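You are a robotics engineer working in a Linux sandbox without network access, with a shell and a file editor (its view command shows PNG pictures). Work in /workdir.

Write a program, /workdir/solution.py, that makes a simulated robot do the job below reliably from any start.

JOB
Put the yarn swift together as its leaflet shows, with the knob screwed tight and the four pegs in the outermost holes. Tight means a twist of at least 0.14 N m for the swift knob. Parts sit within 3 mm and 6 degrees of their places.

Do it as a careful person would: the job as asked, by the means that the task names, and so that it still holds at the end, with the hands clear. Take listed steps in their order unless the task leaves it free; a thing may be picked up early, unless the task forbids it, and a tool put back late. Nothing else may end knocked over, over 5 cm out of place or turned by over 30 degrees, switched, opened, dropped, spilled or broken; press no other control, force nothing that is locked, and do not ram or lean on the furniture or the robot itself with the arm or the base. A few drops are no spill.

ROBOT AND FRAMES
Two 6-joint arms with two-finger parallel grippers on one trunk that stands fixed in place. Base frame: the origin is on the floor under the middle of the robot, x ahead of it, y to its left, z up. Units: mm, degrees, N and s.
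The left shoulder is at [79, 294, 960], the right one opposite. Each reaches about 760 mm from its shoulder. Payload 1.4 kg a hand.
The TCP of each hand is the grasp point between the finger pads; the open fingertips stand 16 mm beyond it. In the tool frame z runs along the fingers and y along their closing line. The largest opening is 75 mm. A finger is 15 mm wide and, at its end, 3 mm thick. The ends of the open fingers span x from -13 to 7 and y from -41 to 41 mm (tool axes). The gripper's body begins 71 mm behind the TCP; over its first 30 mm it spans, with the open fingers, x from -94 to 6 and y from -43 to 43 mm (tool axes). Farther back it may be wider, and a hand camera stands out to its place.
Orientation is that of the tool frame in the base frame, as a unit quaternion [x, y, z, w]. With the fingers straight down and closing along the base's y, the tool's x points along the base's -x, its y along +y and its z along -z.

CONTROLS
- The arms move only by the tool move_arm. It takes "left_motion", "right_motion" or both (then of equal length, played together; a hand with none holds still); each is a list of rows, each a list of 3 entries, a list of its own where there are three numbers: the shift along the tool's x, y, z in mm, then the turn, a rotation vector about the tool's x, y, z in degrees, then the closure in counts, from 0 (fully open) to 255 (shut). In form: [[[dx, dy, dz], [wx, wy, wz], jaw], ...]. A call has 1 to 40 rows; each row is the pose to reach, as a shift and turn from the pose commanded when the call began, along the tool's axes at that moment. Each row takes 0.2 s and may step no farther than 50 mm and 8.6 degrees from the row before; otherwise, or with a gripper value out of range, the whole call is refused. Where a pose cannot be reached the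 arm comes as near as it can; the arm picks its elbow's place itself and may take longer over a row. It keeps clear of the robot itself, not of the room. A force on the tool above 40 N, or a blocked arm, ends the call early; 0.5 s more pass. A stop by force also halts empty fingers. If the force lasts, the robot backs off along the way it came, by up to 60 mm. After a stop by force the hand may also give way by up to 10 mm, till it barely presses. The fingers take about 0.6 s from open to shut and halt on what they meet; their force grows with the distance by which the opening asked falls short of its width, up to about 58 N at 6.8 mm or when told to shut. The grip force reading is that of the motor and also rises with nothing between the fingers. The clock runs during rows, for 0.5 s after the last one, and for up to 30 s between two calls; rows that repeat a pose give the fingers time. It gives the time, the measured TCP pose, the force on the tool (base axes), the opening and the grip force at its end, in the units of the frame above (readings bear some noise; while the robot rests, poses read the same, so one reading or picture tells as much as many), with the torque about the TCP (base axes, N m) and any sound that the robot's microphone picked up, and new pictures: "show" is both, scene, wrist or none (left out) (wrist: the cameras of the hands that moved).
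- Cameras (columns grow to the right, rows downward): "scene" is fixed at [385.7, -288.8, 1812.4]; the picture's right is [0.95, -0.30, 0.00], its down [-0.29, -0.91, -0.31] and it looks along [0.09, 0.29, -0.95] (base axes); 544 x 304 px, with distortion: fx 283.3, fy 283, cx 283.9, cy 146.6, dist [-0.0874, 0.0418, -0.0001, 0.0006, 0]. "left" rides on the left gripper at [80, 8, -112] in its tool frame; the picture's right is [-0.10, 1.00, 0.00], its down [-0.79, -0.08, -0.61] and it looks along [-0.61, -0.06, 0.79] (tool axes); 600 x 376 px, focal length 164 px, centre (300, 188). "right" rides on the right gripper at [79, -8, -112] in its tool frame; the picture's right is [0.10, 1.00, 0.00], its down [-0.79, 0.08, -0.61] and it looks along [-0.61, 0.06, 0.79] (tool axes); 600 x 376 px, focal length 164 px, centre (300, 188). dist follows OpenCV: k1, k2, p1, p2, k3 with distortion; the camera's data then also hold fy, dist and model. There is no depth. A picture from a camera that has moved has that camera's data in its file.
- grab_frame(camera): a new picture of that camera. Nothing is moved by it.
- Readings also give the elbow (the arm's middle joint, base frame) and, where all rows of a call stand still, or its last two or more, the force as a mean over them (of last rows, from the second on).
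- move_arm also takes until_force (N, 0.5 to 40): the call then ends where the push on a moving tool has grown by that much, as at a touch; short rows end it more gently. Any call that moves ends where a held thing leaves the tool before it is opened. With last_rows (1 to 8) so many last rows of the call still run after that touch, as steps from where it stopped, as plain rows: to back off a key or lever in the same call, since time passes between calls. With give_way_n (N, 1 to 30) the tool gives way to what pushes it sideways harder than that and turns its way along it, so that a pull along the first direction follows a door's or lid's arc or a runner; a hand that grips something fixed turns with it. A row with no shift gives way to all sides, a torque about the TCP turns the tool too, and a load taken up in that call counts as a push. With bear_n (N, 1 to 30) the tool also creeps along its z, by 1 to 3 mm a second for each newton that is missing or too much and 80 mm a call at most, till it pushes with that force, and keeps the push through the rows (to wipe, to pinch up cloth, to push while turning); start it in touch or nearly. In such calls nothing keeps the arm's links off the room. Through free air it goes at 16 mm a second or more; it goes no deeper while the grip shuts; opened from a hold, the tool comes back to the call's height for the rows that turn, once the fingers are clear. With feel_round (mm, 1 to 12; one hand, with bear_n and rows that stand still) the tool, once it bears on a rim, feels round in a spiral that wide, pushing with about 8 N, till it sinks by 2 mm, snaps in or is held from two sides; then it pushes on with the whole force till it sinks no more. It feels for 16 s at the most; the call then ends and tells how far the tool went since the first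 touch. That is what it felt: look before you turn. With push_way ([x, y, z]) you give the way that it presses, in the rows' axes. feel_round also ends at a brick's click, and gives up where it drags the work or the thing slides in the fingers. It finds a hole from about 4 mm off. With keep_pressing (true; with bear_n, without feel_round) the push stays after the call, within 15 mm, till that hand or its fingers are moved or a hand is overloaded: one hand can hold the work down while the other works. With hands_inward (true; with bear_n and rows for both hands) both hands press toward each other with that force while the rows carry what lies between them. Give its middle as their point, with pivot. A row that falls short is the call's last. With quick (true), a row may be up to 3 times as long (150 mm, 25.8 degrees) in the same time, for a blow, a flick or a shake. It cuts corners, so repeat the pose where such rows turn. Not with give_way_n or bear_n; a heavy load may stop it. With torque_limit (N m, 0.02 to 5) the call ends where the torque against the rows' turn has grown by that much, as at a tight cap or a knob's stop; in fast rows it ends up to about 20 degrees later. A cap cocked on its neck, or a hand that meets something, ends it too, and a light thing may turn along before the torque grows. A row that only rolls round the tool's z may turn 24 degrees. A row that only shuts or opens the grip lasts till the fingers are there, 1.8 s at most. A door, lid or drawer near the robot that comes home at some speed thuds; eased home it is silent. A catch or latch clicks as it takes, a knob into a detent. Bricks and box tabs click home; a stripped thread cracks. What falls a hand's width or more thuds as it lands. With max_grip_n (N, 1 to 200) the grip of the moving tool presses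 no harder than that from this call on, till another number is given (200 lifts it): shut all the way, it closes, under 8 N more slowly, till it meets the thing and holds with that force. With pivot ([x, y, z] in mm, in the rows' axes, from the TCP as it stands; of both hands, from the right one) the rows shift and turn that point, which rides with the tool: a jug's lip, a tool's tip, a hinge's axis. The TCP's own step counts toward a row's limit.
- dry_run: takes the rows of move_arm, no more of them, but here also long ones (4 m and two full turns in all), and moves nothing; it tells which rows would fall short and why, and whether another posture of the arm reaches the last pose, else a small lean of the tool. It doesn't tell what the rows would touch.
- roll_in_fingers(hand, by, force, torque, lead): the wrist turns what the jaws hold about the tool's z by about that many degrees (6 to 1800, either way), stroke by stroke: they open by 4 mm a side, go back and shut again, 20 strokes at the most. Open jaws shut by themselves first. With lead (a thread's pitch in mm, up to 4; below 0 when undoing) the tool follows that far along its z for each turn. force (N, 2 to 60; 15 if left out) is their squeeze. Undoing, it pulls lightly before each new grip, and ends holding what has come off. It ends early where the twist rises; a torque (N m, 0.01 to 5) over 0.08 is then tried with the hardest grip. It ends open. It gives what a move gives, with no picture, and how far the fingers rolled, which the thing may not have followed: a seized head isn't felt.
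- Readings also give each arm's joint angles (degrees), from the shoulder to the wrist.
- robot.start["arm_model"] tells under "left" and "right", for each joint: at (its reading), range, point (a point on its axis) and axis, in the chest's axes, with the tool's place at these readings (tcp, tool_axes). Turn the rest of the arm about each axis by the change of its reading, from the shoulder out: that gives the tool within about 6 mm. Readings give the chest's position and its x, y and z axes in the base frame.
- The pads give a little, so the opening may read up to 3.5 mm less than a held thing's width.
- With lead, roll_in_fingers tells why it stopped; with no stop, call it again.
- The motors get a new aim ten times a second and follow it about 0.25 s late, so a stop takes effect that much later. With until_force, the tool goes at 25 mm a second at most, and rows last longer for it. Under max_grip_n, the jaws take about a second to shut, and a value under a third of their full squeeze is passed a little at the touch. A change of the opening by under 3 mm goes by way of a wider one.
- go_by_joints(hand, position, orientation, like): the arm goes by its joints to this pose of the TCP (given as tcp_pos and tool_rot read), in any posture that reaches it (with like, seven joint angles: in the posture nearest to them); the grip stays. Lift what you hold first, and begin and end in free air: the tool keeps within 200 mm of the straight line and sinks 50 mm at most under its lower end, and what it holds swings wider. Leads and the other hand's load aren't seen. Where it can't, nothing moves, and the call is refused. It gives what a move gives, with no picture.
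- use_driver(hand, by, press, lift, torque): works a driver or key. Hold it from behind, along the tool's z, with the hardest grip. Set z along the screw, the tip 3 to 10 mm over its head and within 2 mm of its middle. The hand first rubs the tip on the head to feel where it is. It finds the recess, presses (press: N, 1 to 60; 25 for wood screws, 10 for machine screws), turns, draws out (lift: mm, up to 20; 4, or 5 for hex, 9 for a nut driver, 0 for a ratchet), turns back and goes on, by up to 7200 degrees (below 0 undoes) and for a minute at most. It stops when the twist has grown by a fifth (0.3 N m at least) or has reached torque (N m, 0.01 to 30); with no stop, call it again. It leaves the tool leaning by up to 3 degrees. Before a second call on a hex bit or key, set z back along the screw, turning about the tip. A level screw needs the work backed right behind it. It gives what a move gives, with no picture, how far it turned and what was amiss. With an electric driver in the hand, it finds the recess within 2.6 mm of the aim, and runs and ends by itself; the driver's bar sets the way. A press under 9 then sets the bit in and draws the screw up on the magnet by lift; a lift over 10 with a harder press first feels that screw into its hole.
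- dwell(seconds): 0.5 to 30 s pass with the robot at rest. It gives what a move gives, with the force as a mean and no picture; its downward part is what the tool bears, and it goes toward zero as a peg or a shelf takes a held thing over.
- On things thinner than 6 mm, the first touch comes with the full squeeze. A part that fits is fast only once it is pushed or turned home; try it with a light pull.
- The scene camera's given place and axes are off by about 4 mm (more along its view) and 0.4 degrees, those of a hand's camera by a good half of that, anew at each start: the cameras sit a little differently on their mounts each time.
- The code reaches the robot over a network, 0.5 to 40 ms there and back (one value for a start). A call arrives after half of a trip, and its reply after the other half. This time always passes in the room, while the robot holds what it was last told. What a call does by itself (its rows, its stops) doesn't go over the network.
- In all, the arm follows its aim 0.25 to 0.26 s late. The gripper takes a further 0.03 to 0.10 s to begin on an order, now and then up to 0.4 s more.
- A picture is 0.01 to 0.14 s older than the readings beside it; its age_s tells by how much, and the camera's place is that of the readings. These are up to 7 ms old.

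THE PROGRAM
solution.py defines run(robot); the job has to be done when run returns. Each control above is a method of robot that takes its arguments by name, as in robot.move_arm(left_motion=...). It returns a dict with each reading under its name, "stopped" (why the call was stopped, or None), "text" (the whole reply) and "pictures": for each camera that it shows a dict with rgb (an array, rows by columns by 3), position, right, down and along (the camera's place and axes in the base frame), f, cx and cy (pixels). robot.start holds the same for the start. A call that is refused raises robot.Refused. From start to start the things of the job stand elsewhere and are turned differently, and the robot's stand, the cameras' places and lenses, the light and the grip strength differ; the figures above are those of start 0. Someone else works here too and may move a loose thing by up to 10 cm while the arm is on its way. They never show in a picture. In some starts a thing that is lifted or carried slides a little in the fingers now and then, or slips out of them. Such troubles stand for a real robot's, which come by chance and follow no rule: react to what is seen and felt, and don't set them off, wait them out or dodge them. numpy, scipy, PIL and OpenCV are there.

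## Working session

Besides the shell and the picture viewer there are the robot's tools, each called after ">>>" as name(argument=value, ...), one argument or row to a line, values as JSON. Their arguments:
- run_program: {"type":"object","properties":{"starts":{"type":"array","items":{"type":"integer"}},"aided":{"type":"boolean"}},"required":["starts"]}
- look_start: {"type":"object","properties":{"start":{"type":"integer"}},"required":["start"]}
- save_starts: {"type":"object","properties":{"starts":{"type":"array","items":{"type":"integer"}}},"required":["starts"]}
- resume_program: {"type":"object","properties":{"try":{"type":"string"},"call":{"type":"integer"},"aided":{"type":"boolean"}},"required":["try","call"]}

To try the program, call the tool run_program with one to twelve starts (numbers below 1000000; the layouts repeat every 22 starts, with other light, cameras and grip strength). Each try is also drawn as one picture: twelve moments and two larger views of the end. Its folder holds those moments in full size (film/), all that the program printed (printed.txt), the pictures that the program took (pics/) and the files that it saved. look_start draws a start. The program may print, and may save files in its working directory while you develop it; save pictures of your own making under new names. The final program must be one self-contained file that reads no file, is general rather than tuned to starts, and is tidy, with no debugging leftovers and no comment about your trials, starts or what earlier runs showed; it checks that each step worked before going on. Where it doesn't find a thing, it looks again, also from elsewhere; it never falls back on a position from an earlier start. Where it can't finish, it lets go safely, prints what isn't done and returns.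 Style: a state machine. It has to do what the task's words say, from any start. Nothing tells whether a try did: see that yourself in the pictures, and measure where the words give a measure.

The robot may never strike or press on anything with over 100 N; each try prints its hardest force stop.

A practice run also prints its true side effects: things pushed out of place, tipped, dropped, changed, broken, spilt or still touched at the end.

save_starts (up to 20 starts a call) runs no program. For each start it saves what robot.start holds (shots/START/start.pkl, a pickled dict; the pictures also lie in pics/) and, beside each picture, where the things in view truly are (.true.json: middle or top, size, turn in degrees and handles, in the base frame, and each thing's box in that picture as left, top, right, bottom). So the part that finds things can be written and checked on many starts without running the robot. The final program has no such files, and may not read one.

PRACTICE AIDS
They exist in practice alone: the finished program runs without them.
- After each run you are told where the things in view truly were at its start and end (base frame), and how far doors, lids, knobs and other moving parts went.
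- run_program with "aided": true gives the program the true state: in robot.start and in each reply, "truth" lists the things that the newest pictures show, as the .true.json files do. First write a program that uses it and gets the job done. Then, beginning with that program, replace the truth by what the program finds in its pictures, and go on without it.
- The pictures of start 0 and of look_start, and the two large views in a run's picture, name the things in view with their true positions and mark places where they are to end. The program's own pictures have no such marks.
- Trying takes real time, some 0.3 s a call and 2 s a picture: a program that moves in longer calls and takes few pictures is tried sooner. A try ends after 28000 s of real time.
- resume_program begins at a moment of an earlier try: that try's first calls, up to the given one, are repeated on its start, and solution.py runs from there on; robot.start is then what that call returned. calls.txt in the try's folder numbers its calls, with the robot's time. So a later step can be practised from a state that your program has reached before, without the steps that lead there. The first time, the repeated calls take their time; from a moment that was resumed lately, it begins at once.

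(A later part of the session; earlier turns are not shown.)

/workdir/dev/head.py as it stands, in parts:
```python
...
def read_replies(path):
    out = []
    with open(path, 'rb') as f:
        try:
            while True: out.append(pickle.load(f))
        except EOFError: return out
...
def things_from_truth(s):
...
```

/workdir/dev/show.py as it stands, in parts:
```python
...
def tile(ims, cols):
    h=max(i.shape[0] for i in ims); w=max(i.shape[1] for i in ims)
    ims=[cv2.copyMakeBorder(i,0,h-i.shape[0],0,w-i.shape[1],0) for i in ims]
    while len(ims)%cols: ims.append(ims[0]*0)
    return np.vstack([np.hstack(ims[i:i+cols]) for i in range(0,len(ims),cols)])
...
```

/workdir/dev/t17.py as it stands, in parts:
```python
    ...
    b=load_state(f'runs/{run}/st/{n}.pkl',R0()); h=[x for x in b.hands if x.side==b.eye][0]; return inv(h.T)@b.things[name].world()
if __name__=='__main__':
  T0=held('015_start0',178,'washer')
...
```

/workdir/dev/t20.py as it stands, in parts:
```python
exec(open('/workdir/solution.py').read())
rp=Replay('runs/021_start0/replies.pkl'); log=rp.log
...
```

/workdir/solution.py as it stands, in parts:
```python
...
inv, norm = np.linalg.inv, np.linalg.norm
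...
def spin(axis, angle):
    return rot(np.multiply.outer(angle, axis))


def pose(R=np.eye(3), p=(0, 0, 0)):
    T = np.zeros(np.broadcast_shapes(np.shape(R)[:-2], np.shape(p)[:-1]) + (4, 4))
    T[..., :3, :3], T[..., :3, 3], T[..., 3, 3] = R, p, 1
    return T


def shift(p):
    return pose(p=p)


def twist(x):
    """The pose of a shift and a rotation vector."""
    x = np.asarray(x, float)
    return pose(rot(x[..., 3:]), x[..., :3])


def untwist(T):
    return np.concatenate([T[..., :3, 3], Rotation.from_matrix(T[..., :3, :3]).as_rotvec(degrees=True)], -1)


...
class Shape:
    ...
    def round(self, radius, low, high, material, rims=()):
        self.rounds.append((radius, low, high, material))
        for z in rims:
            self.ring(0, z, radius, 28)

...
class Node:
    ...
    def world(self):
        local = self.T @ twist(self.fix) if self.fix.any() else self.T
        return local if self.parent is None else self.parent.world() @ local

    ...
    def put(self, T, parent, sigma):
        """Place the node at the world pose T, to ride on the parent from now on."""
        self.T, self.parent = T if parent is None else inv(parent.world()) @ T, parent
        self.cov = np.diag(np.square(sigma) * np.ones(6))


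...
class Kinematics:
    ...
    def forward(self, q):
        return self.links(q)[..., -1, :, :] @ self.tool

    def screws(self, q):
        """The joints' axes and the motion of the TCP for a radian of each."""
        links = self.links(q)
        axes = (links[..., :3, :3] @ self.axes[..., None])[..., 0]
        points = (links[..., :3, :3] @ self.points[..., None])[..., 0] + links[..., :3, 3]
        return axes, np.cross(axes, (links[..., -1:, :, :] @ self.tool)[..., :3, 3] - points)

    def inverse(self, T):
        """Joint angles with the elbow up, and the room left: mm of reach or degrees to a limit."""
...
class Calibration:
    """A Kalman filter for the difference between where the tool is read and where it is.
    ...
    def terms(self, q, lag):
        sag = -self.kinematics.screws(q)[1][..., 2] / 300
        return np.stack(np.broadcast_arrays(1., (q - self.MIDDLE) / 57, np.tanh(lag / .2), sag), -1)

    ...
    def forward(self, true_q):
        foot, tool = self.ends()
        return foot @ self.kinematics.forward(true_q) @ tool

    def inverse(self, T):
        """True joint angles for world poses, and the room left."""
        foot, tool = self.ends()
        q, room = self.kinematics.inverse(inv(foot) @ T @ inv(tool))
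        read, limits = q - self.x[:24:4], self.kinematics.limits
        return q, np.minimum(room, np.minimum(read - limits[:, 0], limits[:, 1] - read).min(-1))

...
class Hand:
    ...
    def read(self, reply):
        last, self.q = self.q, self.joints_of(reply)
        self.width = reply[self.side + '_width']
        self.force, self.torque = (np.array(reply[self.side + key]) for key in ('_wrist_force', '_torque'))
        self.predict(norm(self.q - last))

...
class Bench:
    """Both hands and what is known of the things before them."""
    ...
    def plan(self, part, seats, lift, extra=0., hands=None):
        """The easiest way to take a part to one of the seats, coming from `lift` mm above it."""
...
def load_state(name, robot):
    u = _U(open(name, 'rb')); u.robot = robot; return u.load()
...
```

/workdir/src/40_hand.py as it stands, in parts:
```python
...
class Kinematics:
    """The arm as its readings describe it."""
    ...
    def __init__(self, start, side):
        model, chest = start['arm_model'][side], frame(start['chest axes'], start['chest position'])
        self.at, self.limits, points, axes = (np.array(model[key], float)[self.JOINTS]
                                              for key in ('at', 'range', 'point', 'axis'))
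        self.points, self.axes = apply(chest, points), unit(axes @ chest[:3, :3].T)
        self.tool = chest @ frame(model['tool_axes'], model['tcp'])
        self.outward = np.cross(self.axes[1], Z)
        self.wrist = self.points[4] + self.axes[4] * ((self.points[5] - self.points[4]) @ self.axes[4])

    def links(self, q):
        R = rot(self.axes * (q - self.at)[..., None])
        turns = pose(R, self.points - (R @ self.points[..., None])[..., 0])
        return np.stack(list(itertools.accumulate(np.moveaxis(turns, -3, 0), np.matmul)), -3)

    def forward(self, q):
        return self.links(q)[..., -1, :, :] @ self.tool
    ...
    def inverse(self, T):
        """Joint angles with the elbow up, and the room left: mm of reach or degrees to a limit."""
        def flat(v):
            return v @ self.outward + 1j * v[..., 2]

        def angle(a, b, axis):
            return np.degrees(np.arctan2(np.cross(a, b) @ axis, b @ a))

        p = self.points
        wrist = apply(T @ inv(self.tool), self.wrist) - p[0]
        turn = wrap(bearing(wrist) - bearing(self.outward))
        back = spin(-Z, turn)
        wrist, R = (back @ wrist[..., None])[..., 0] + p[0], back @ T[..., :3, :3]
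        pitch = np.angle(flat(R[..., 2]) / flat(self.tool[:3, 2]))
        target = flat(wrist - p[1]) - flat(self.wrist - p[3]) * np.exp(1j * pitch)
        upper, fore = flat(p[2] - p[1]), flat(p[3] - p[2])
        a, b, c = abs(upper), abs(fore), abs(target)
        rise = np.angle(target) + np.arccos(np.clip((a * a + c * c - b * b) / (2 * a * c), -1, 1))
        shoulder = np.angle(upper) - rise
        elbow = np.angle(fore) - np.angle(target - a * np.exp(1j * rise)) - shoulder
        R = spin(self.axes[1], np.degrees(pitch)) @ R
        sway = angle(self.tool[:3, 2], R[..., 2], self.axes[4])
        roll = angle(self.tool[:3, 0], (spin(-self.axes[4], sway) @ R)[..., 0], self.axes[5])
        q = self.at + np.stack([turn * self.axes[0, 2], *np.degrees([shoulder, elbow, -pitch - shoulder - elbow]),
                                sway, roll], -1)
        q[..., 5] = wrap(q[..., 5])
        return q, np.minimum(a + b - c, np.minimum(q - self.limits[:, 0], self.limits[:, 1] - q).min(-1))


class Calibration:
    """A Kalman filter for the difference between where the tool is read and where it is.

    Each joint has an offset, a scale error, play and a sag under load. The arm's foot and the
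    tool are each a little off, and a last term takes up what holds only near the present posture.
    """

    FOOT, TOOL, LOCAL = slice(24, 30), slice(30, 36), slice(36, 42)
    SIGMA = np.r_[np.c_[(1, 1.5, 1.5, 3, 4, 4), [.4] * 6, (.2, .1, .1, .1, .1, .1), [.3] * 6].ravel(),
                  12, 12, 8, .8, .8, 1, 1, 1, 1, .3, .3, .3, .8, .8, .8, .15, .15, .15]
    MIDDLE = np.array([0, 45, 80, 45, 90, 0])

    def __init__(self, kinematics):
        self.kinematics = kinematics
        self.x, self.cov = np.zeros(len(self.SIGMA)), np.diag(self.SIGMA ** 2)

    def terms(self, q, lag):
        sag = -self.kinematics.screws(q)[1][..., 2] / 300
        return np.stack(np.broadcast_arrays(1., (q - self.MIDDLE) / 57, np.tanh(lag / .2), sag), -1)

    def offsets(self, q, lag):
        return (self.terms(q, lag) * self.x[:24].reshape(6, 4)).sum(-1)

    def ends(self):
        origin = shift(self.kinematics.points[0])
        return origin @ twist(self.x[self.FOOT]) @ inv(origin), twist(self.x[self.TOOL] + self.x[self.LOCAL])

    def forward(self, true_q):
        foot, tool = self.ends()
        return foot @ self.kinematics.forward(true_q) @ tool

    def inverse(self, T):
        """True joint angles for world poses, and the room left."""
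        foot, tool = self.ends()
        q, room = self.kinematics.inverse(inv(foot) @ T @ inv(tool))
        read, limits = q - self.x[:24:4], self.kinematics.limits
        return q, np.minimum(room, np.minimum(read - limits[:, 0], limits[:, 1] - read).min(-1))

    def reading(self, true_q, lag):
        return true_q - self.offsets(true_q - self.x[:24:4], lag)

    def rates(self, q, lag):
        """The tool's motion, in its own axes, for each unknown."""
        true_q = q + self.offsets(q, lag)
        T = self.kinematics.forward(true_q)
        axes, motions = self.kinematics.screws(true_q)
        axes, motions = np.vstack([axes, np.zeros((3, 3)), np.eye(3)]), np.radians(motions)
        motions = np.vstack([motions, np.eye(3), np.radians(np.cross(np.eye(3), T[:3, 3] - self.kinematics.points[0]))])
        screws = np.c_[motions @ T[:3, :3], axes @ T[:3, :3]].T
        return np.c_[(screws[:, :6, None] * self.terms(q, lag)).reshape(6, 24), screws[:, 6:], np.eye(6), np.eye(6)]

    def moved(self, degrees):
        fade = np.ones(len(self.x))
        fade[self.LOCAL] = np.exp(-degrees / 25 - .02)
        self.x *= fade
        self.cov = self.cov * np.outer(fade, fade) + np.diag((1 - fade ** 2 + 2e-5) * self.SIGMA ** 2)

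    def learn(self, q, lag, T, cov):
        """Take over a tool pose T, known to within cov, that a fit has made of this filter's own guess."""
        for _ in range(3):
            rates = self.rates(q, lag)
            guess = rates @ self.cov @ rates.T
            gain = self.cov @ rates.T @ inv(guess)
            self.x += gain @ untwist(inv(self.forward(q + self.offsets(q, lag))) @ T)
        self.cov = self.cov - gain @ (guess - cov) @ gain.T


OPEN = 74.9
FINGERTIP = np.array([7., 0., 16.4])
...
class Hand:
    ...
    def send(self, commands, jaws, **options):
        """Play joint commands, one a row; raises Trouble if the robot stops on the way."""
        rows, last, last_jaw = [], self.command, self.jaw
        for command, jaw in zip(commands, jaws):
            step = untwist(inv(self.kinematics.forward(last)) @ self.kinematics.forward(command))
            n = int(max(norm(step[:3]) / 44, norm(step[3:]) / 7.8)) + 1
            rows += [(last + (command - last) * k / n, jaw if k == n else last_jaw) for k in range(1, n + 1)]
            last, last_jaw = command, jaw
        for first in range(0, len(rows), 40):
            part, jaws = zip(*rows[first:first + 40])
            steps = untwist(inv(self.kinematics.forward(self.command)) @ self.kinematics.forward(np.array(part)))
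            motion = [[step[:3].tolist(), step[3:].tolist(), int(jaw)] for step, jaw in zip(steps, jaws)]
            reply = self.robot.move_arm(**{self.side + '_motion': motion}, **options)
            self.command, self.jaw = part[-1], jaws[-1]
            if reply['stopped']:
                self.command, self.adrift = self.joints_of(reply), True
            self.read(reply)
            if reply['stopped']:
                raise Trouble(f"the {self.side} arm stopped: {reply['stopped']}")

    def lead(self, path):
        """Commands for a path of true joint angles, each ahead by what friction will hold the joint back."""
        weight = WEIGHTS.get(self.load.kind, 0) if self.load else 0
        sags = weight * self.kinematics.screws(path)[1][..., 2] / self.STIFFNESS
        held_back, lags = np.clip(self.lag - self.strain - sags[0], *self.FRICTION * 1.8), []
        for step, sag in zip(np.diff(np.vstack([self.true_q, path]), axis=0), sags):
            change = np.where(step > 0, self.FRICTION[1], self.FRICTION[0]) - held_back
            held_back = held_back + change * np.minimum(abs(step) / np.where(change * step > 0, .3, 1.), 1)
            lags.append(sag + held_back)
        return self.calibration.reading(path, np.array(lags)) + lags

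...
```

```bash
cd /workdir; cat > dev/t22.py <<'E'
exec(open('/workdir/solution.py').read())
from scipy.optimize import least_squares
sets={}
for s in (0,1):
    out=load_state(f'runs/023_start{s}/data.pkl',None)
    for side,(data,K) in out.items():
        d=[(q,lag,T) for n,t,q,lag,T,tag in data if abs(lag).max()<3 and K.inverse(T)[0][2]>28]
        sets[s,side]=[K,d]
    data,K,M=load_state(f'runs/021_start{s}/data.pkl',None)
    sets[s,('right','left')[s]][1]+=[(q,lag,T) for n,q,lag,T,cov,m in data]
print(K.limits.T,K.at)
for key,(K,d) in sets.items():
    q,lag,T=map(np.array,zip(*d)); ax,mo=K.screws(q); Ji=np.degrees(inv(np.concatenate([mo,ax],-1).swapaxes(-1,-2)))
    C=Calibration(K); terms=C.terms(q,lag)
    for name,S in (('c',np.r_[np.c_[(1,1.5,1.5,4,4,4), [.4] * 6, (.2, .1, .1, .1, .1, .1), [.3] * 6].ravel(),20,20,20,.001,.001,.001,1,1,1,.3,.3,.3]),
                   ('c+w',np.r_[np.c_[(1,1.5,1.5,4,4,4), [.4] * 6, (.2, .1, .1, .1, .1, .1), [.3] * 6].ravel(),20,20,20,1,1,1,1,1,1,.3,.3,.3]),
                   ('c noscale',np.r_[np.c_[(1,1.5,1.5,4,4,4), [.001] * 6, (.2, .1, .1, .1, .1, .1), [.3] * 6].ravel(),20,20,20,.001,.001,.001,1,1,1,.3,.3,.3])):
        def res(x,full=False):
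            x=x*S; P=K.forward(q)[:,:3,3]-K.points[0]; w=np.radians(x[27:30])
            v=np.c_[x[24:27]+np.cross(w,P),np.tile(w,(len(q),1))]
            e=untwist(inv(K.forward(q+(terms*x[:24].reshape(6,4)).sum(-1)+(Ji@v[...,None])[...,0])@twist(x[30:]))@T)
            return e if full else np.r_[(e/[.6,.6,.6,.15,.15,.15]).ravel(),x/S]
        r=least_squares(res,np.zeros(36),loss='soft_l1'); e=res(r.x,True); x=r.x*S
        q0=K.at; lever=np.radians(x[:24:4])@K.screws(q0)[1]; lm=np.radians(x[:24:4])@K.screws(np.array([0,30,75,70,90,0.]))[1]
        print(key,len(q),name,'rms',e.std(0),'\n   off',x[:24:4],'scale',x[1:24:4],'play',x[2:24:4],'sag',x[3:24:4],'\n   c',x[24:30],'tool',x[30:36],'lever at start',lever,'mid',lm)
E
python dev/t22.py
```

```text
[[-148.  -88.    2.  -88.    2. -118.]
 [ 173.  118.  175.   88.  178.  118.]] [-18.76   6.46 100.95  73.    90.83 -18.57]
(0, 'right') 60 c rms [0.44 1.12 0.91 0.16 0.16 0.09] 
   off [ 0.03 -0.62  0.74 -5.69  0.91  2.65] scale [ 0.07  0.1  -0.25 -0.42 -0.13 -0.01] play [-0.17 -0.07 -0.04 -0.05 -0.07 -0.02] sag [-0.    0.19 -0.2   0.37  0.56  0.01] 
   c [-22.41   0.08   2.75  -0.    -0.     0.  ] tool [-0.13 -0.   -0.43 -0.08 -0.04  0.01] lever at start [ 16.17 -10.99  -3.33] mid [21.19 -0.39 -1.32]
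(0, 'right') 60 c+w rms [0.41 1.02 0.54 0.13 0.13 0.08] 
   off [-0.04  0.1   0.59 -5.67  0.47  2.58] scale [ 0.12  0.07 -0.21 -0.31 -0.34 -0.02] play [-0.18 -0.02 -0.03 -0.04 -0.05 -0.04] sag [-0.    0.05 -0.12  0.57  0.55  0.02] 
   c [-22.01  -0.39   2.96  -0.17  -0.7   -0.04] tool [-0.09 -0.11  0.24 -0.08 -0.01  0.02] lever at start [ 17.39 -10.72  -5.99] mid [21.48  0.31 -5.26]
(0, 'right') 60 c noscale rms [0.48 1.12 0.91 0.17 0.15 0.1 ] 
   off [ 0.08 -0.91  0.89 -5.91  0.92  2.67] scale [ 0.  0. -0. -0. -0. -0.] play [-0.17 -0.06 -0.04 -0.05 -0.07 -0.02] sag [-0.    0.52 -0.52  0.89  0.76  0.01] 
   c [-22.83  -0.26   3.07  -0.    -0.     0.  ] tool [-0.03  0.02 -0.61 -0.08 -0.    0.01] lever at start [ 16.4  -10.86  -2.85] mid [21.53 -0.06 -0.21]
(0, 'left') 17 c rms [0.19 0.29 0.14 0.1  0.09 0.05] 
   off [-0.53  0.36  1.24  0.33 -2.18  1.56] scale [-0.02  0.03  0.02  0.03  0.11  0.05] play [-0.27 -0.1   0.    0.01 -0.01 -0.07] sag [ 0.    0.   -0.01 -0.02  0.02 -0.  ] 
   c [ 5.24  3.74  5.2   0.   -0.    0.  ] tool [-0.43 -0.02 -0.14 -0.19 -0.19 -0.01] lever at start [-7.2  -2.4  -5.61] mid [-6.93 -3.97 -7.15]
(0, 'left') 17 c+w rms [0.18 0.28 0.11 0.04 0.05 0.05] 
   off [-0.31  1.28  1.12  0.47 -2.56  1.55] scale [ 0.05  0.03  0.02 -0.02  0.03  0.1 ] play [-0.27 -0.08 -0.02 -0.01 -0.   -0.07] sag [ 0.    0.06  0.02 -0.01  0.   -0.  ] 
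   c [ 6.57  4.08  3.04 -0.03 -1.31  0.31] tool [-0.14 -0.01 -0.12 -0.06  0.01 -0.01] lever at start [-7.88 -4.6  -9.56] mid [ -7.29  -6.56 -12.35]
(0, 'left') 17 c noscale rms [0.19 0.29 0.15 0.1  0.09 0.05] 
   off [-0.55  0.33  1.25  0.35 -2.19  1.55] scale [-0.  0. -0.  0.  0.  0.] play [-0.27 -0.1   0.    0.01 -0.01 -0.07] sag [ 0.    0.02 -0.01 -0.02  0.02 -0.  ] 
   c [ 5.27  3.7   5.18  0.   -0.    0.  ] tool [-0.44 -0.01 -0.13 -0.2  -0.2  -0.01] lever at start [-7.3  -2.3  -5.41] mid [-7.04 -3.89 -6.92]
(1, 'right') 8 c rms [0.55 0.66 0.63 0.2  0.09 0.14] 
   off [-0.1   0.91  0.41  4.95 -0.78 -0.73] scale [-0.74 -0.01  0.09 -0.17  0.01 -0.91] play [-0.21 -0.3  -0.16  0.05  0.02  0.04] sag [-0.    0.   -0.02  0.02  0.   -0.  ] 
   c [22.38  0.03  1.71 -0.    0.   -0.  ] tool [-0.34 -0.13  0.11 -0.09 -0.03  0.  ] lever at start [-22.22  -4.09  -2.04] mid [-23.14   1.02  -5.42]
(1, 'right') 8 c+w rms [0.58 0.7  0.23 0.2  0.11 0.14] 
   off [-0.11  0.27  0.35  5.39 -1.28 -0.61] scale [-0.3  -0.26  0.15 -0.16  0.03 -0.65] play [-0.21 -0.17 -0.15  0.03  0.03  0.04] sag [ 0.   -0.05  0.05  0.05  0.   -0.  ] 
   c [24.65 -1.35 -0.09 -0.8   0.01 -0.11] tool [-0.19 -0.11  0.07 -0.33 -0.18  0.  ] lever at start [-24.19  -3.01   1.45] mid [-24.51   2.52  -0.98]
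(1, 'right') 8 c noscale rms [0.9  0.69 0.82 0.2  0.11 0.16] 
   off [-0.43  0.17  0.85  5.26 -0.8  -0.72] scale [-0.  0.  0. -0.  0. -0.] play [-0.22 -0.26 -0.17  0.    0.02  0.03] sag [ 0.    0.02 -0.01  0.02  0.    0.  ] 
   c [25.43  1.48 -0.91 -0.    0.   -0.  ] tool [-0.29 -0.14  0.24 -0.07 -0.15  0.01] lever at start [-25.05  -6.29  -0.12] mid [-26.08  -1.05  -2.38]
(1, 'left') 59 c rms [0.67 0.8  1.11 0.23 0.22 0.13] 
   off [-0.2  -0.92  0.71  2.51  1.87  3.36] scale [ 0.38 -0.25 -0.32 -0.71 -0.02  0.01] play [-0.16 -0.08 -0.08 -0.09 -0.02 -0.05] sag [0.   0.34 0.1  0.17 0.33 0.04] 
   c [ 9.98 -2.55 -3.27  0.   -0.    0.  ] tool [ 0.05  0.39 -1.61 -0.13 -0.2  -0.04] lever at start [-15.13  -1.05   3.62] mid [-13.43   4.18   3.93]
(1, 'left') 59 c+w rms [0.5  0.62 0.42 0.1  0.13 0.08] 
   off [0.01 1.17 0.9  1.89 1.12 3.6 ] scale [ 0.08  0.06 -0.05 -0.1  -0.37  0.  ] play [-0.19 -0.04 -0.04 -0.04 -0.06 -0.06] sag [-0.    0.1  -0.13  0.9   0.23  0.04] 
   c [11.11  0.49 -0.62 -0.07 -1.61 -0.01] tool [ 0.22  0.12 -0.37 -0.12 -0.08 -0.02] lever at start [-12.2   -3.53  -6.42] mid [-12.36   0.42 -10.23]
(1, 'left') 59 c noscale rms [0.68 0.87 1.07 0.23 0.22 0.16] 
   off [ 0.01 -0.04  0.24  1.84  1.85  3.35] scale [ 0. -0.  0. -0.  0. -0.] play [-0.15 -0.08 -0.08 -0.09 -0.02 -0.07] sag [-0.    0.12  0.52  0.58  0.46  0.06] 
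   c [ 8.37 -1.6  -0.42  0.   -0.    0.  ] tool [ 0.31  0.49 -1.62 -0.15 -0.16 -0.05] lever at start [-10.    -0.33   1.2 ] mid [-8.82  2.77  0.04]
```

```bash
cd /workdir; python - <<'E'
s=open('src/40_hand.py').read()
a=s.index('class Calibration:'); b=s.index('OPEN = 74.9')
new='''class Calibration:
    """A Kalman filter for the difference between where the tool is read and where it is.

    Each joint has an offset, a scale error, play and a sag under load. The joints' errors also hold
    a shift of the tool that about cancels what the offsets do to its place. The arm's foot and the
    tool are each a little off, and a last term takes up what holds only near the present posture.
    """

    JOINTS, SHIFT, FOOT, TOOL, LOCAL = slice(27), slice(24, 27), slice(27, 33), slice(33, 39), slice(39, 45)
    SIGMA = np.r_[np.c_[(.5, 1.2, 1.2, 3.5, 3, 3), [.4] * 6, (.2, .1, .1, .1, .1, .1), [.4] * 6].ravel(),
                  4, 4, 4, 6, 6, 4, .6, 1.2, .7, 1, 1, 1, .3, .3, .3, .8, .8, .8, .15, .15, .15]
    MIDDLE = np.array([0, 30, 75, 70, 90, 0])

    def __init__(self, kinematics):
        self.kinematics = kinematics
        spread = np.diag(self.SIGMA)
        spread[self.SHIFT, :24:4] = -np.radians(kinematics.screws(self.MIDDLE)[1].T) * self.SIGMA[:24:4]
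        self.x, self.cov = np.zeros(len(self.SIGMA)), spread @ spread.T

    def terms(self, q, lag):
        """The error of each joint for a unit of each unknown."""
        axes, motions = self.kinematics.screws(q)
        own = np.stack(np.broadcast_arrays(1., (q - self.MIDDLE) / 57, np.tanh(lag / .2), -motions[..., 2] / 300), -1)
        shifts = np.degrees(inv(np.concatenate([motions, axes], -1))[..., :3, :].swapaxes(-1, -2))
        return np.concatenate([(np.eye(6)[:, :, None] * own[..., None, :, :]).reshape(q.shape + (24,)), shifts], -1)

    def offsets(self, q, lag):
        return self.terms(q, lag) @ self.x[self.JOINTS]

    def ends(self):
        origin = shift(self.kinematics.points[0])
        return origin @ twist(self.x[self.FOOT]) @ inv(origin), twist(self.x[self.TOOL] + self.x[self.LOCAL])

    def forward(self, true_q):
        foot, tool = self.ends()
        return foot @ self.kinematics.forward(true_q) @ tool

    def reading(self, true_q, lag=0., rounds=4):
        """What the joints read at these true angles, and the mm of reach that the shift uses up there."""
        straight = self.kinematics.straight
        q = np.maximum(true_q - self.x[:24:4], (-360, -360, 45, -360, 20, -360))
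        for _ in range(rounds):
            terms = self.terms(q, lag)
            shifted = terms[..., self.SHIFT] @ self.x[self.SHIFT]
            plain, bend = true_q - terms[..., :24] @ self.x[:24], q[..., 2] - straight
            strength, wanted = shifted[..., 2] * bend, plain[..., 2] - straight
            bend = np.maximum((wanted + np.sqrt(np.maximum(wanted ** 2 - 4 * strength, 0))) / 2, 5)
            extra = strength / bend - shifted[..., 2]
            q = plain - shifted - np.multiply.outer(extra, (0, -.5, 1, -.5, 0, 0))
        return q, np.maximum(strength, 0) * np.radians(1) ** 2 * self.kinematics.length / 2

    def inverse(self, T):
        """True joint angles for world poses, and the room left: mm of reach or degrees to a limit."""
        foot, tool = self.ends()
        q, reach = self.kinematics.inverse(inv(foot) @ T @ inv(tool))
        read, used = self.reading(q, rounds=2)
        low, high = self.kinematics.limits.T
        return q, np.minimum(reach - used, 2 * np.minimum(np.minimum(q, read) - low, high - np.maximum(q, read)).min(-1))

    def rates(self, q, lag):
        """The tool's motion, in its own axes, for each unknown."""
        true_q = q + self.offsets(q, lag)
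        T = self.kinematics.forward(true_q)
        axes, motions = self.kinematics.screws(true_q)
        axes, motions = np.vstack([axes, np.zeros((3, 3)), np.eye(3)]), np.radians(motions)
        motions = np.vstack([motions, np.eye(3), np.radians(np.cross(np.eye(3), T[:3, 3] - self.kinematics.points[0]))])
        screws = np.c_[motions @ T[:3, :3], axes @ T[:3, :3]].T
        return np.c_[screws[:, :6] @ self.terms(q, lag), screws[:, 6:], np.eye(6), np.eye(6)]

    def moved(self, degrees):
        fade = np.ones(len(self.x))
        fade[self.LOCAL] = np.exp(-degrees / 25 - .02)
        self.x *= fade
        self.cov = self.cov * np.outer(fade, fade) + np.diag((1 - fade ** 2 + 2e-5) * self.SIGMA ** 2)

    def learn(self, q, lag, T, cov):
        """Take over a tool pose T, known to within cov, that a fit has made of this filter's own guess."""
        for _ in range(3):
            rates = self.rates(q, lag)
            guess = rates @ self.cov @ rates.T
            gain = self.cov @ rates.T @ inv(guess)
            self.x += gain @ untwist(inv(self.forward(q + self.offsets(q, lag))) @ T)
        self.cov = self.cov - gain @ (guess - cov) @ gain.T


'''
s=s[:a]+new+s[b:]
s=s.replace('''        self.wrist = self.points[4] + self.axes[4] * ((self.points[5] - self.points[4]) @ self.axes[4])
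''','''        self.wrist = self.points[4] + self.axes[4] * ((self.points[5] - self.points[4]) @ self.axes[4])
        upper, fore = self.flat(np.diff(self.points[1:4], axis=0))
        self.length, self.straight = abs(upper) + abs(fore), self.at[2] + np.angle(fore / upper, True)

    def flat(self, v):
        """Vectors in the plane of the arm, as complex numbers."""
        return v @ self.outward + 1j * v[..., 2]
''')
s=s.replace('''        """Joint angles with the elbow up, and the room left: mm of reach or degrees to a limit."""
        def flat(v):
            return v @ self.outward + 1j * v[..., 2]

''','''        """Joint angles with the elbow up, and the mm of reach left."""
''').replace("        p = self.points\n","        p, flat = self.points, self.flat\n")
s=s.replace("        return q, np.minimum(a + b - c, np.minimum(q - self.limits[:, 0], self.limits[:, 1] - q).min(-1))\n","        return q, a + b - c\n")
s=s.replace("return self.calibration.reading(path, np.array(lags)) + lags","return self.calibration.reading(path, np.array(lags))[0] + lags")
open('src/40_hand.py','w').write(s)
E
dev/mk dev/head.py
cat > dev/t23.py <<'E'
exec(open('/workdir/solution.py').read())
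import pickle
sets={}
for s in (0,1):
    st=read_replies(f'runs/023_start{s}/replies.pkl')[0][3]
    for side in ('left','right'): sets[s,side]=[Kinematics(st,side),[]]
    data,K,M=load_state(f'runs/021_start{s}/data.pkl',None)
    sets[s,('right','left')[s]][1]+=[(q,lag,T) for n,q,lag,T,cov,m in data][:12]
    out=load_state(f'runs/023_start{s}/data.pkl',None)
    for side,(data,K) in out.items():
        sets[s,side][1]+=[(q,lag,T) for n,t,q,lag,T,tag in data if abs(lag).max()<3 and K.inverse(T)[0][2]>20 and tag!='dwell']
R0=np.diag(np.square([.4,.4,.4,.08,.08,.08]))
for key,(K,d) in sets.items():
    C=Calibration(K); last=d[0][0]; print(key,K.straight,K.length)
    for q,lag,T in d:
        T=shift((5,-4,0))@T
        C.moved(norm(q-last)); last=q; tq=q+C.offsets(q,lag); P=C.forward(tq); r=C.rates(q,lag); G=r@C.cov@r.T; e=untwist(inv(P)@T)
        print(q.round(),'err',e.round(1),'sig',np.sqrt(np.diag(G)).round(1),'inv',abs(C.reading(tq,lag)[0]-q).max().round(2),'room',C.inverse(P)[1].round())
        g=G@inv(G+R0); C.learn(q,lag,P@twist(g@e),G-g@G)
    print(C.x[:24:4],C.x[C.SHIFT],C.x[C.FOOT])
E
python dev/t23.py
```

```text
(0, 'left') 13.76948871827679 516.3198209680919
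[ -1.  15.  86.  70.  85. -30.] err [-4.3 -1.   2.   2.9 -0.1 -2.5] sig [7.9 8.3 9.8 3.4 3.9 3.2] inv 0.0 room 36.0
[24. 17. 95. 65. 90. -1.] err [-1.5  1.1  0.4 -0.6  0.3 -0.1] sig [2.8 3.3 1.9 0.4 0.5 0.3] inv 0.0 room 43.0
[24. 31. 75. 71. 90. -1.] err [-1.   0.6  0.4 -0.1  0.1  0.1] sig [1.5 1.1 1.7 0.2 0.3 0.2] inv 0.0 room 29.0
[24. 40. 60. 77. 90. -1.] err [-0.3 -0.  -0.  -0.1 -0.1  0. ] sig [1.1 0.9 1.1 0.2 0.2 0.2] inv 0.0 room 16.0
[24. 46. 50. 81. 90. -1.] err [-0.6 -0.4 -0.3  0.   0.1 -0. ] sig [0.9 0.8 0.9 0.1 0.2 0.1] inv 0.0 room 7.0
[24. 49. 44. 83. 90. -1.] err [-0.2  0.3 -0.3 -0.  -0.   0. ] sig [0.7 0.7 0.7 0.1 0.1 0.1] inv 0.0 room 2.0
[24. 52. 39. 86. 90. -1.] err [-0.  -1.  -0.1 -0.1  0.1  0.1] sig [0.7 0.8 0.7 0.1 0.1 0.1] inv 0.0 room -4.0
[24. 55. 34. 87. 90. -1.] err [-0.8  0.5 -0.  -0.1  0.  -0.1] sig [0.7 0.6 0.7 0.1 0.1 0.1] inv 0.0 room -7.0
[24. 33. 72. 72. 90. -1.] err [ 0.4 -1.2  0.8  0.   0.2 -0. ] sig [1.  1.3 1.2 0.2 0.2 0.3] inv 0.0 room 29.0
[-0.22  0.58  0.57  0.99 -2.52  1.66] [6.25 6.3  2.71] [ 5.66 -5.06 -1.38  0.09 -0.9   0.27]
(0, 'right') 13.736104915710087 516.3000526223361
[  3.  16.  86.  70.  85. -27.] err [-1.7 -5.5 -3.6  3.2 -5.   2.4] sig [7.9 8.3 9.8 3.3 3.9 3.2] inv 0.0 room 36.0
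[ 18.  20.  88.  71.  83. -25.] err [0.1 0.8 0.  0.1 0.1 0. ] sig [1.9 2.2 1.4 0.3 0.3 0.2] inv 0.0 room 35.0
[ 29.  27.  88.  74.  78. -35.] err [-0.3 -0.2  0.8  0.2 -0.2  0.2] sig [1.3 1.3 1.2 0.2 0.2 0.3] inv 0.0 room 27.0
[ 36.  23.  84.  69.  83. -53.] err [ 0.3  1.1  0.3 -0.4  0.  -0. ] sig [1.4 1.6 1.7 0.3 0.3 0.2] inv 0.0 room 38.0
[ 31.  37.  68.  62.  93. -56.] err [-1.9  1.8  0.7 -0.4 -0.1 -0.4] sig [1.9 1.6 2.  0.3 0.3 0.3] inv 0.0 room 38.0
[ 42.  37.  68.  63.  85. -78.] err [ 0.7 -0.5 -0.5  0.   0.1  0. ] sig [1.5 1.4 1.1 0.3 0.3 0.3] inv 0.0 room 40.0
[ 36.  33.  76.  64.  99. -82.] err [ 0.2 -0.3 -0.3 -0.1 -0.2 -0.1] sig [1.  1.3 1.2 0.3 0.2 0.2] inv 0.0 room 48.0
[ 26.  22.  88.  65. 103. -91.] err [ 0.2  0.1 -0.1  0.1  0.1  0.1] sig [1.  1.  0.9 0.2 0.2 0.2] inv 0.0 room 46.0
[ 24.  27.  90.  55. 105. -94.] err [-0.6  0.  -0.1  0.2  0.1 -0. ] sig [0.8 1.1 0.9 0.2 0.2 0.2] inv 0.0 room 49.0
[  16.   12.  101.   60.   87. -103.] err [ 0.1  0.7 -0.4  0.1  0.1  0. ] sig [1.1 1.1 1.  0.2 0.2 0.2] inv 0.0 room 30.0
[   8.   17.   92.   59.   91. -112.] err [ 0.1 -0.4  0.5  0.   0.1  0. ] sig [0.9 1.1 0.9 0.2 0.2 0.2] inv 0.0 room 11.0
[ 10.  17. 102.  49.  87. -76.] err [-0.2  0.2 -0.4 -0.   0.  -0.1] sig [1.  1.1 0.9 0.2 0.2 0.2] inv 0.0 room 77.0
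[  3.  15.  86.  70.  86. -27.] err [ 0.1 -0.3  0.4 -0.  -0.  -0. ] sig [1.1 1.1 1.  0.2 0.2 0.2] inv 0.0 room 36.0
[24. 17. 95. 65. 90. -1.] err [ 0.1  0.2 -0.2 -0.   0.   0. ] sig [1.  1.  0.9 0.2 0.2 0.2] inv 0.0 room 46.0
[24. 31. 75. 71. 90. -0.] err [ 0.2 -0.6  0.4 -0.1 -0.1  0.2] sig [0.9 1.  0.9 0.2 0.2 0.2] inv 0.0 room 35.0
[24. 40. 60. 77. 90. -0.] err [-0.4  0.4  0.1  0.1 -0.2 -0.1] sig [1.1 0.9 0.9 0.2 0.2 0.2] inv 0.0 room 21.0
[24. 46. 50. 81. 90. -1.] err [ 0.1  0.3 -0.2 -0.1 -0.  -0. ] sig [0.9 0.7 0.8 0.1 0.2 0.1] inv 0.0 room 11.0
[24. 50. 44. 84. 90. -1.] err [-0.3  0.2 -0.1  0.  -0.1 -0.1] sig [0.9 0.6 0.7 0.1 0.1 0.1] inv 0.0 room 4.0
[24. 53. 38. 87. 90. -1.] err [-0.3  1.1 -0.2 -0.  -0.  -0.1] sig [1.  0.6 0.7 0.1 0.1 0.1] inv 0.0 room -0.0
[24. 55. 34. 89. 90. -1.] err [-1.  -1.1 -0.3  0.  -0.   0.1] sig [0.9 0.6 0.6 0.1 0.1 0.1] inv 1.59 room -1.0
[24. 33. 72. 71. 90. -1.] err [-0.1  0.   0.   0.2  0.1 -0.1] sig [0.9 0.9 0.9 0.2 0.2 0.2] inv 0.0 room 33.0
[-0.02  0.01 -0.28 -5.2   0.48  2.51] [-19.6   -0.75   1.53] [ 1.41 -3.19 -0.78 -0.13 -0.49 -0.1 ]
(1, 'left') 13.791409506323944 516.152168669506
[ 11.  16.  85.  69.  87. -18.] err [-2.   2.   1.9 -0.8  2.5 -3.8] sig [8.  9.  9.8 3.2 4.  3.2] inv 0.0 room 38.0
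[ 28.  18.  88.  56.  86. -19.] err [ 1.3  0.4 -0.2 -0.5  0.4  0.1] sig [2.2 2.6 1.7 0.3 0.4 0.3] inv 0.0 room 58.0
[ 40.  14.  99.  47.  86. -19.] err [ 0.8  0.2  1.3 -0.1  0.2  0.1] sig [1.5 1.4 1.6 0.2 0.3 0.2] inv 0.0 room 76.0
[ 44.  18.  92.  50. 107. -25.] err [-0.7 -1.8  0.5  0.   0.1  0.2] sig [1.4 1.4 1.4 0.3 0.3 0.2] inv 0.0 room 71.0
[ 50.  20.  94.  48. 107. -34.] err [ 0.6  0.2  0.2 -0.  -0.1  0. ] sig [1.  1.  0.9 0.2 0.2 0.2] inv 0.0 room 75.0
[ 57.  35.  70.  60. 107. -48.] err [ 0.3 -0.2  1.5  0.1  0.1 -0. ] sig [1.3 1.7 1.8 0.3 0.3 0.2] inv 0.0 room 50.0
[ 42.  38.  57.  77. 104. -47.] err [-1.7 -1.3 -1.  -0.1 -0.1  0.2] sig [1.9 1.5 1.2 0.2 0.2 0.4] inv 0.0 room 13.0
[ 19.  26.  80.  76.  76. -61.] err [-0.5  1.5 -0.3 -0.2  0.  -0.1] sig [1.2 1.2 1.2 0.3 0.3 0.3] inv 0.0 room 16.0
[ 23.  28.  70.  72.  69. -70.] err [-0.1  0.1 -1.5  0.3  0.2 -0.1] sig [1.1 1.  1.  0.2 0.2 0.2] inv 0.0 room 23.0
[ 30.  33.  68.  51.  79. -80.] err [-0.   1.3 -0.2  0.2 -0.3 -0.1] sig [1.1 1.3 1.4 0.3 0.2 0.2] inv 0.0 room 48.0
[ 27.  20.  86.  55.  77. -93.] err [ 0.7 -0.4 -0.4  0.1 -0.   0.1] sig [1.  1.1 1.  0.2 0.2 0.2] inv 0.0 room 50.0
[  33.   34.   71.   61.   93. -102.] err [-0.2  0.8 -0.7 -0.  -0.3  0. ] sig [1.  1.  0.9 0.2 0.2 0.2] inv 0.0 room 32.0
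[ 11.  16.  85.  69.  87. -18.] err [ 0.3  0.3  0.3  0.2  0.  -0. ] sig [1.1 1.1 1.  0.2 0.2 0.2] inv 0.0 room 31.0
[24. 17. 95. 65. 90. -1.] err [ 0.2 -0.2 -0.1  0.1  0.   0.1] sig [1.  0.9 0.9 0.2 0.2 0.2] inv 0.0 room 39.0
[24. 31. 75. 71. 90. -1.] err [-0.7  0.4  0.3  0.1 -0.1  0. ] sig [0.9 0.8 0.9 0.2 0.2 0.2] inv 0.0 room 26.0
[24. 40. 60. 77. 90. -0.] err [-0.2  0.2 -0.   0.   0.   0.1] sig [0.9 0.8 0.9 0.1 0.2 0.1] inv 0.0 room 13.0
[24. 46. 50. 81. 90. -1.] err [-0.1  0.8 -0.1 -0.1  0.1 -0. ] sig [0.8 0.8 0.8 0.2 0.2 0.2] inv 0.0 room 3.0
[24. 49. 45. 83. 90. -1.] err [-0.2  0.2 -0.  -0.   0.  -0. ] sig [0.7 0.6 0.7 0.1 0.1 0.1] inv 0.0 room -3.0
[24. 52. 39. 85. 90. -1.] err [-1.1 -1.3 -0.2 -0.1 -0.2  0.1] sig [0.8 0.6 0.7 0.1 0.1 0.1] inv 0.0 room -8.0
[24. 32. 73. 71. 90. -1.] err [ 0.2  0.7  0.6  0.2  0.3 -0. ] sig [0.9 0.9 0.9 0.2 0.2 0.2] inv 0.0 room 27.0
[0.08 0.9  0.38 2.08 1.08 3.64] [8.97 0.77 1.49] [ 6.83 -3.09 -3.16  0.08 -1.55 -0.04]
(1, 'right') 13.76820959347532 516.2394101821767
[ -9.  17.  84.  71.  84. -39.] err [-6.4 -0.   3.7 -4.4  4.3  0.4] sig [ 8.2  8.5 10.   3.5  3.8  3.2] inv 0.0 room 34.0
[24. 18. 95. 65. 90. -1.] err [-0.9 -4.2  4.   0.7  0.2  0.6] sig [3.1 4.5 2.3 0.5 0.5 0.6] inv 0.0 room 32.0
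[24. 31. 75. 71. 90. -1.] err [ 1.4 -2.6 -0.6 -0.6 -0.3 -0.3] sig [1.6 1.1 1.9 0.2 0.4 0.2] inv 0.0 room 17.0
[24. 40. 60. 77. 90. -1.] err [ 0.1 -0.5  0.3 -0.1 -0.2 -0.3] sig [1.1 0.9 1.2 0.2 0.2 0.2] inv 0.0 room 1.0
[24. 45. 51. 79. 90. -1.] err [-1.  -0.2 -0.   0.1  0.1 -0. ] sig [1.  0.8 0.9 0.1 0.2 0.1] inv 0.0 room -7.0
[24. 33. 72. 71. 90. -1.] err [ 1.8 -0.3  0.8 -0.2  0.2 -0.2] sig [0.9 1.2 0.9 0.2 0.2 0.2] inv 0.0 room 16.0
[-0.15  0.43  0.3   5.35 -1.07 -0.67] [24.48 -1.22  0.57] [ 4.63 -2.32 -0.38 -0.57  0.01 -0.21]
```

```bash
cd /workdir; python - <<'E'
s=open('src/40_hand.py').read()
s=s.replace('''        rows, last, last_jaw = [], self.command, self.jaw
        for command, jaw in zip(commands, jaws):
            step = untwist(inv(self.kinematics.forward(last)) @ self.kinematics.forward(command))
            n = int(max(norm(step[:3]) / 44, norm(step[3:]) / 7.8)) + 1
            rows += [(last + (command - last) * k / n, jaw if k == n else last_jaw) for k in range(1, n + 1)]
            last, last_jaw = command, jaw
''','''        rows, last_jaw, way = [], self.jaw, np.vstack([self.command, commands])
        tools, errors = self.kinematics.forward(way), self.calibration.offsets(way, 0.)
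        for last, command, jaw, step, change in zip(way, commands, jaws, untwist(inv(tools[:-1]) @ tools[1:]),
                                                    np.diff(errors, axis=0)):
            n = int(max(norm(step[:3]) / 44, norm(step[3:]) / 7.8, abs(change).max() / .9)) + 1
            rows += [(last + (command - last) * k / n, jaw if k == n else last_jaw) for k in range(1, n + 1)]
            last_jaw = jaw
''')
open('src/40_hand.py','w').write(s)
E
cat dev/t13.py
```

```text
exec(open('/workdir/solution.py').read())
class R0: pass
def desc(p):
    if p is None: return 'NONE'
    G=p.grasp; return f"{p.hand.side[0]} c{p.cost:4.1f} off{G[0,3]:4.0f} pitch{np.degrees(np.arcsin(-G[2,0])):3.0f} roll{np.degrees(np.arcsin(G[2,1])):3.0f} seat{p.seat:2d}"
yaws=np.arange(0,360,15.)
for s in range(22):
    r=R0(); r.start=pickle.load(open(f'shots/{s}/start.pkl','rb'))
    b=Bench(r); th=b.things=things_from_truth(s); base=th['base']; o=f'{s:2d} {base.T[:2,3]} '; t=time.time()
    for name,z,ys,lift in (('foot',0,np.array([90,270.]),88),('spacer',20,yaws,70),('lower',42,np.array([150,330.]),48),('upper',42,np.array([60,240.]),48),('washer',60,yaws,28),('knob',72,yaws,16)):
        if name not in th: continue
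        if name=='upper': th[name].T=shift((-62,0,0))@th[name].T
        seats=base.world()@pose(spin(Z,ys),Z*z)
        p=b.plan(th[name],seats,lift)
        if name in('lower','upper') or p is None or p.cost>3: o+=f'| {name} {desc(p)} '
        th[name].put(seats[p.seat if p else 0],base,0)
    print(o,f'{time.time()-t:.1f}s')
```

```bash
cd /workdir; dev/mk dev/head.py; cat > dev/t13.py <<'E'
exec(open('/workdir/solution.py').read())
class R0: pass
def desc(p):
    if p is None: return 'NONE'
    G=p.grasp; return f"{p.hand.side[0]} c{p.cost:4.1f} off{G[0,3]:4.0f} p{np.degrees(np.arcsin(-G[2,0])):3.0f} r{np.degrees(np.arcsin(G[2,1])):3.0f}"
def skew(b,b4):
    for h in b.hands:
        C=h.calibration; C.x[12]=b4; C.x[C.SHIFT]=-np.radians(C.x[:24:4])@h.kinematics.screws(C.MIDDLE)[1]
yaws=np.arange(0,360,15.)
if __name__=='__main__':
  for b4 in eval(sys.argv[1]):
    print('b4',b4)
    for s in eval(sys.argv[2]):
        r=R0(); r.start=pickle.load(open(f'shots/{s}/start.pkl','rb'))
        b=Bench(r); skew(b,b4); th=b.things=things_from_truth(s); base=th['base']; o=f'{s:2d} {base.T[:2,3]} '; t=time.time()
        for name,z,ys,lift in (('foot',0,np.array([90,270.]),88),('spacer',20,yaws,70),('lower',42,np.array([150,330.]),48),('upper',42,np.array([60,240.]),48),('washer',60,yaws,28),('knob',72,yaws,16)):
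            if name not in th: continue
            if name=='upper': th[name].T=shift((-62,0,0))@th[name].T
            seats=base.world()@pose(spin(Z,ys),Z*z)
            p=b.plan(th[name],seats,lift)
            if name in('lower','upper') or p is None or p.cost>3: o+=f'| {name} {desc(p)} '
            th[name].put(seats[p.seat if p else 0],base,0)
        print(o,f'{time.time()-t:.1f}s')
E
(python dev/t13.py "(0,)" "range(22)" > /tmp/a.txt &  python dev/t13.py "(-5.5,)" "range(22)" > /tmp/b.txt; wait; cat /tmp/a.txt /tmp/b.txt; python dev/t13.py "(5.5,)" "(0,1,2,3,4,14)")
```

```text
b4 0
 0 [472.  23.] | lower l c 3.1 off  15 p 40 r  6 | upper l c 3.5 off -39 p 40 r  6  1.5s
 1 [ 472. -127.] | lower r c 2.1 off  24 p 30 r -3 | upper r c 2.2 off -30 p 30 r -3  1.0s
 2 [522. -27.] | lower l c10.6 off -67 p 38 r 15 | upper r c12.0 off -29 p 38 r-18  0.7s
 3 [ 472. -127.] | lower r c 2.1 off  24 p 30 r -3 | upper r c 2.2 off -30 p 30 r -3  1.2s
 4 [472. -77.] | lower r c 2.7 off  25 p 40 r -3 | upper r c 2.8 off -29 p 40 r -3 | knob NONE  1.0s
 5 [472.  23.] | lower l c 3.1 off  15 p 40 r  6 | upper l c 3.6 off -39 p 40 r  6 | knob NONE  1.1s
 6 [472. -27.] | lower r c 3.5 off  25 p 40 r -6 | upper r c 3.5 off  66 p 30 r -3  1.2s
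 7 [472.  23.] | lower l c 3.1 off  15 p 40 r  6 | upper l c 3.6 off -39 p 40 r  6  1.1s
 8 [472.  73.] | lower l c 2.4 off  16 p 30 r  6 | upper l c 2.8 off -38 p 30 r  6  1.1s
 9 [472. -77.] | foot NONE | lower r c 2.7 off  25 p 40 r -3 | upper r c 2.8 off -29 p 40 r -3 | knob NONE  1.2s
10 [472. -77.] | lower r c 2.7 off  25 p 40 r -3 | upper r c 2.8 off -29 p 40 r -3  1.1s
11 [472.  73.] | lower l c 2.4 off  16 p 30 r  6 | upper l c 2.8 off -38 p 30 r  6  0.9s
12 [472. -77.] | lower r c 2.7 off  25 p 40 r -3 | upper r c 2.8 off -29 p 40 r -3  1.2s
13 [472.  23.] | lower l c 3.1 off  15 p 40 r  6 | upper l c 3.6 off -39 p 40 r  6  1.1s
14 [522. -27.] | lower l c10.6 off -67 p 38 r 15 | upper r c12.0 off -29 p 38 r-18  0.8s
15 [522. -27.] | lower l c10.6 off -67 p 38 r 15 | upper r c12.0 off -29 p 38 r-18  0.7s
16 [472.  23.] | lower l c 3.1 off  15 p 40 r  6 | upper l c 3.5 off -39 p 40 r  6 | washer NONE  1.1s
17 [472. -77.] | lower r c 2.7 off  25 p 40 r -3 | upper r c 2.8 off -29 p 40 r -3  1.3s
18 [472.  73.] | lower l c 2.3 off  16 p 30 r  6 | upper l c 2.8 off -38 p 30 r  6  1.3s
19 [472. -77.] | lower r c 2.7 off  25 p 40 r -3 | upper r c 2.8 off -29 p 40 r -3  1.0s
20 [472. -27.] | lower r c 3.5 off  25 p 40 r -6 | upper r c 3.5 off  66 p 30 r -3  1.0s
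21 [472.  23.] | lower l c 3.1 off  15 p 40 r  6 | upper l c 3.6 off -39 p 40 r  6  1.0s
b4 -5.5
 0 [472.  23.] | lower l c 8.5 off -67 p 39 r 12 | upper l c10.3 off -51 p 38 r 15  0.6s
 1 [ 472. -127.] | lower r c 7.0 off  25 p 39 r-12 | upper r c 7.0 off -29 p 39 r-12  0.6s
 2 [522. -27.] | lower NONE | upper NONE  0.5s
 3 [ 472. -127.] | lower r c 7.0 off  25 p 39 r-12 | upper r c 7.0 off -29 p 39 r-12  0.8s
 4 [472. -77.] | lower r c 8.4 off  51 p 39 r-12 | upper r c 8.8 off -29 p 39 r-12 | knob NONE  0.7s
 5 [472.  23.] | foot NONE | lower l c 8.5 off -67 p 39 r 12 | upper l c10.4 off -51 p 38 r 15 | knob NONE  0.6s
 6 [472. -27.] | lower r c10.2 off  51 p 38 r-15 | upper r c10.5 off  65 p 19 r-15  0.6s
 7 [472.  23.] | lower l c 8.5 off -67 p 39 r 12 | upper l c10.4 off -51 p 38 r 15  0.6s
 8 [472.  73.] | lower l c 7.7 off -66 p 29 r 12 | upper l c 8.2 off -51 p 39 r 12  0.7s
 9 [472. -77.] | foot NONE | lower r c 8.4 off  51 p 39 r-12 | upper r c 8.9 off -29 p 38 r-15 | knob NONE  0.8s
10 [472. -77.] | lower r c 8.5 off  51 p 39 r-12 | upper r c 8.9 off -29 p 38 r-15  0.8s
11 [472.  73.] | lower l c 7.7 off -66 p 29 r 12 | upper l c 8.2 off -51 p 39 r 12  0.6s
12 [472. -77.] | lower r c 8.4 off  51 p 39 r-12 | upper r c 8.9 off -29 p 38 r-15  0.8s
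13 [472.  23.] | lower l c 8.5 off -67 p 39 r 12 | upper l c10.4 off -51 p 38 r 15  0.6s
14 [522. -27.] | lower NONE | upper NONE  0.6s
15 [522. -27.] | lower NONE | upper NONE  0.7s
16 [472.  23.] | lower l c 8.5 off -67 p 39 r 12 | upper l c10.3 off -51 p 38 r 15 | washer NONE  0.7s
17 [472. -77.] | lower r c 8.4 off  51 p 39 r-12 | upper r c 8.8 off -29 p 39 r-12 | washer NONE  0.7s
18 [472.  73.] | lower l c 7.7 off -66 p 29 r 12 | upper l c 8.1 off -51 p 39 r 12  0.6s
19 [472. -77.] | foot r c 3.3 off -58 p 30 r  0 | lower r c 8.5 off  51 p 39 r-12 | upper r c 8.9 off -29 p 38 r-15  0.7s
20 [472. -27.] | foot r c 3.5 off -58 p 30 r  0 | lower r c10.2 off  51 p 38 r-15 | upper r c10.5 off  65 p 19 r-15  0.6s
21 [472.  23.] | lower l c 8.5 off -67 p 39 r 12 | upper l c10.4 off -51 p 38 r 15  0.6s
b4 5.5
 0 [472.  23.] | lower l c 3.1 off  15 p 40 r  6 | upper l c 3.5 off -39 p 40 r  6  1.7s
 1 [ 472. -127.] | lower r c 2.1 off  24 p 30 r -3 | upper r c 2.2 off -30 p 30 r -3  1.4s
 2 [522. -27.] | lower l c10.6 off -67 p 38 r 15 | upper r c12.0 off -29 p 38 r-18  1.1s
 3 [ 472. -127.] | lower r c 2.1 off  24 p 30 r -3 | upper r c 2.2 off -30 p 30 r -3  1.1s
 4 [472. -77.] | lower r c 2.7 off  25 p 40 r -3 | upper r c 2.8 off -29 p 40 r -3 | knob NONE  1.0s
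14 [522. -27.] | lower l c10.6 off -67 p 38 r 15 | upper r c12.0 off -29 p 38 r-18  0.7s
```

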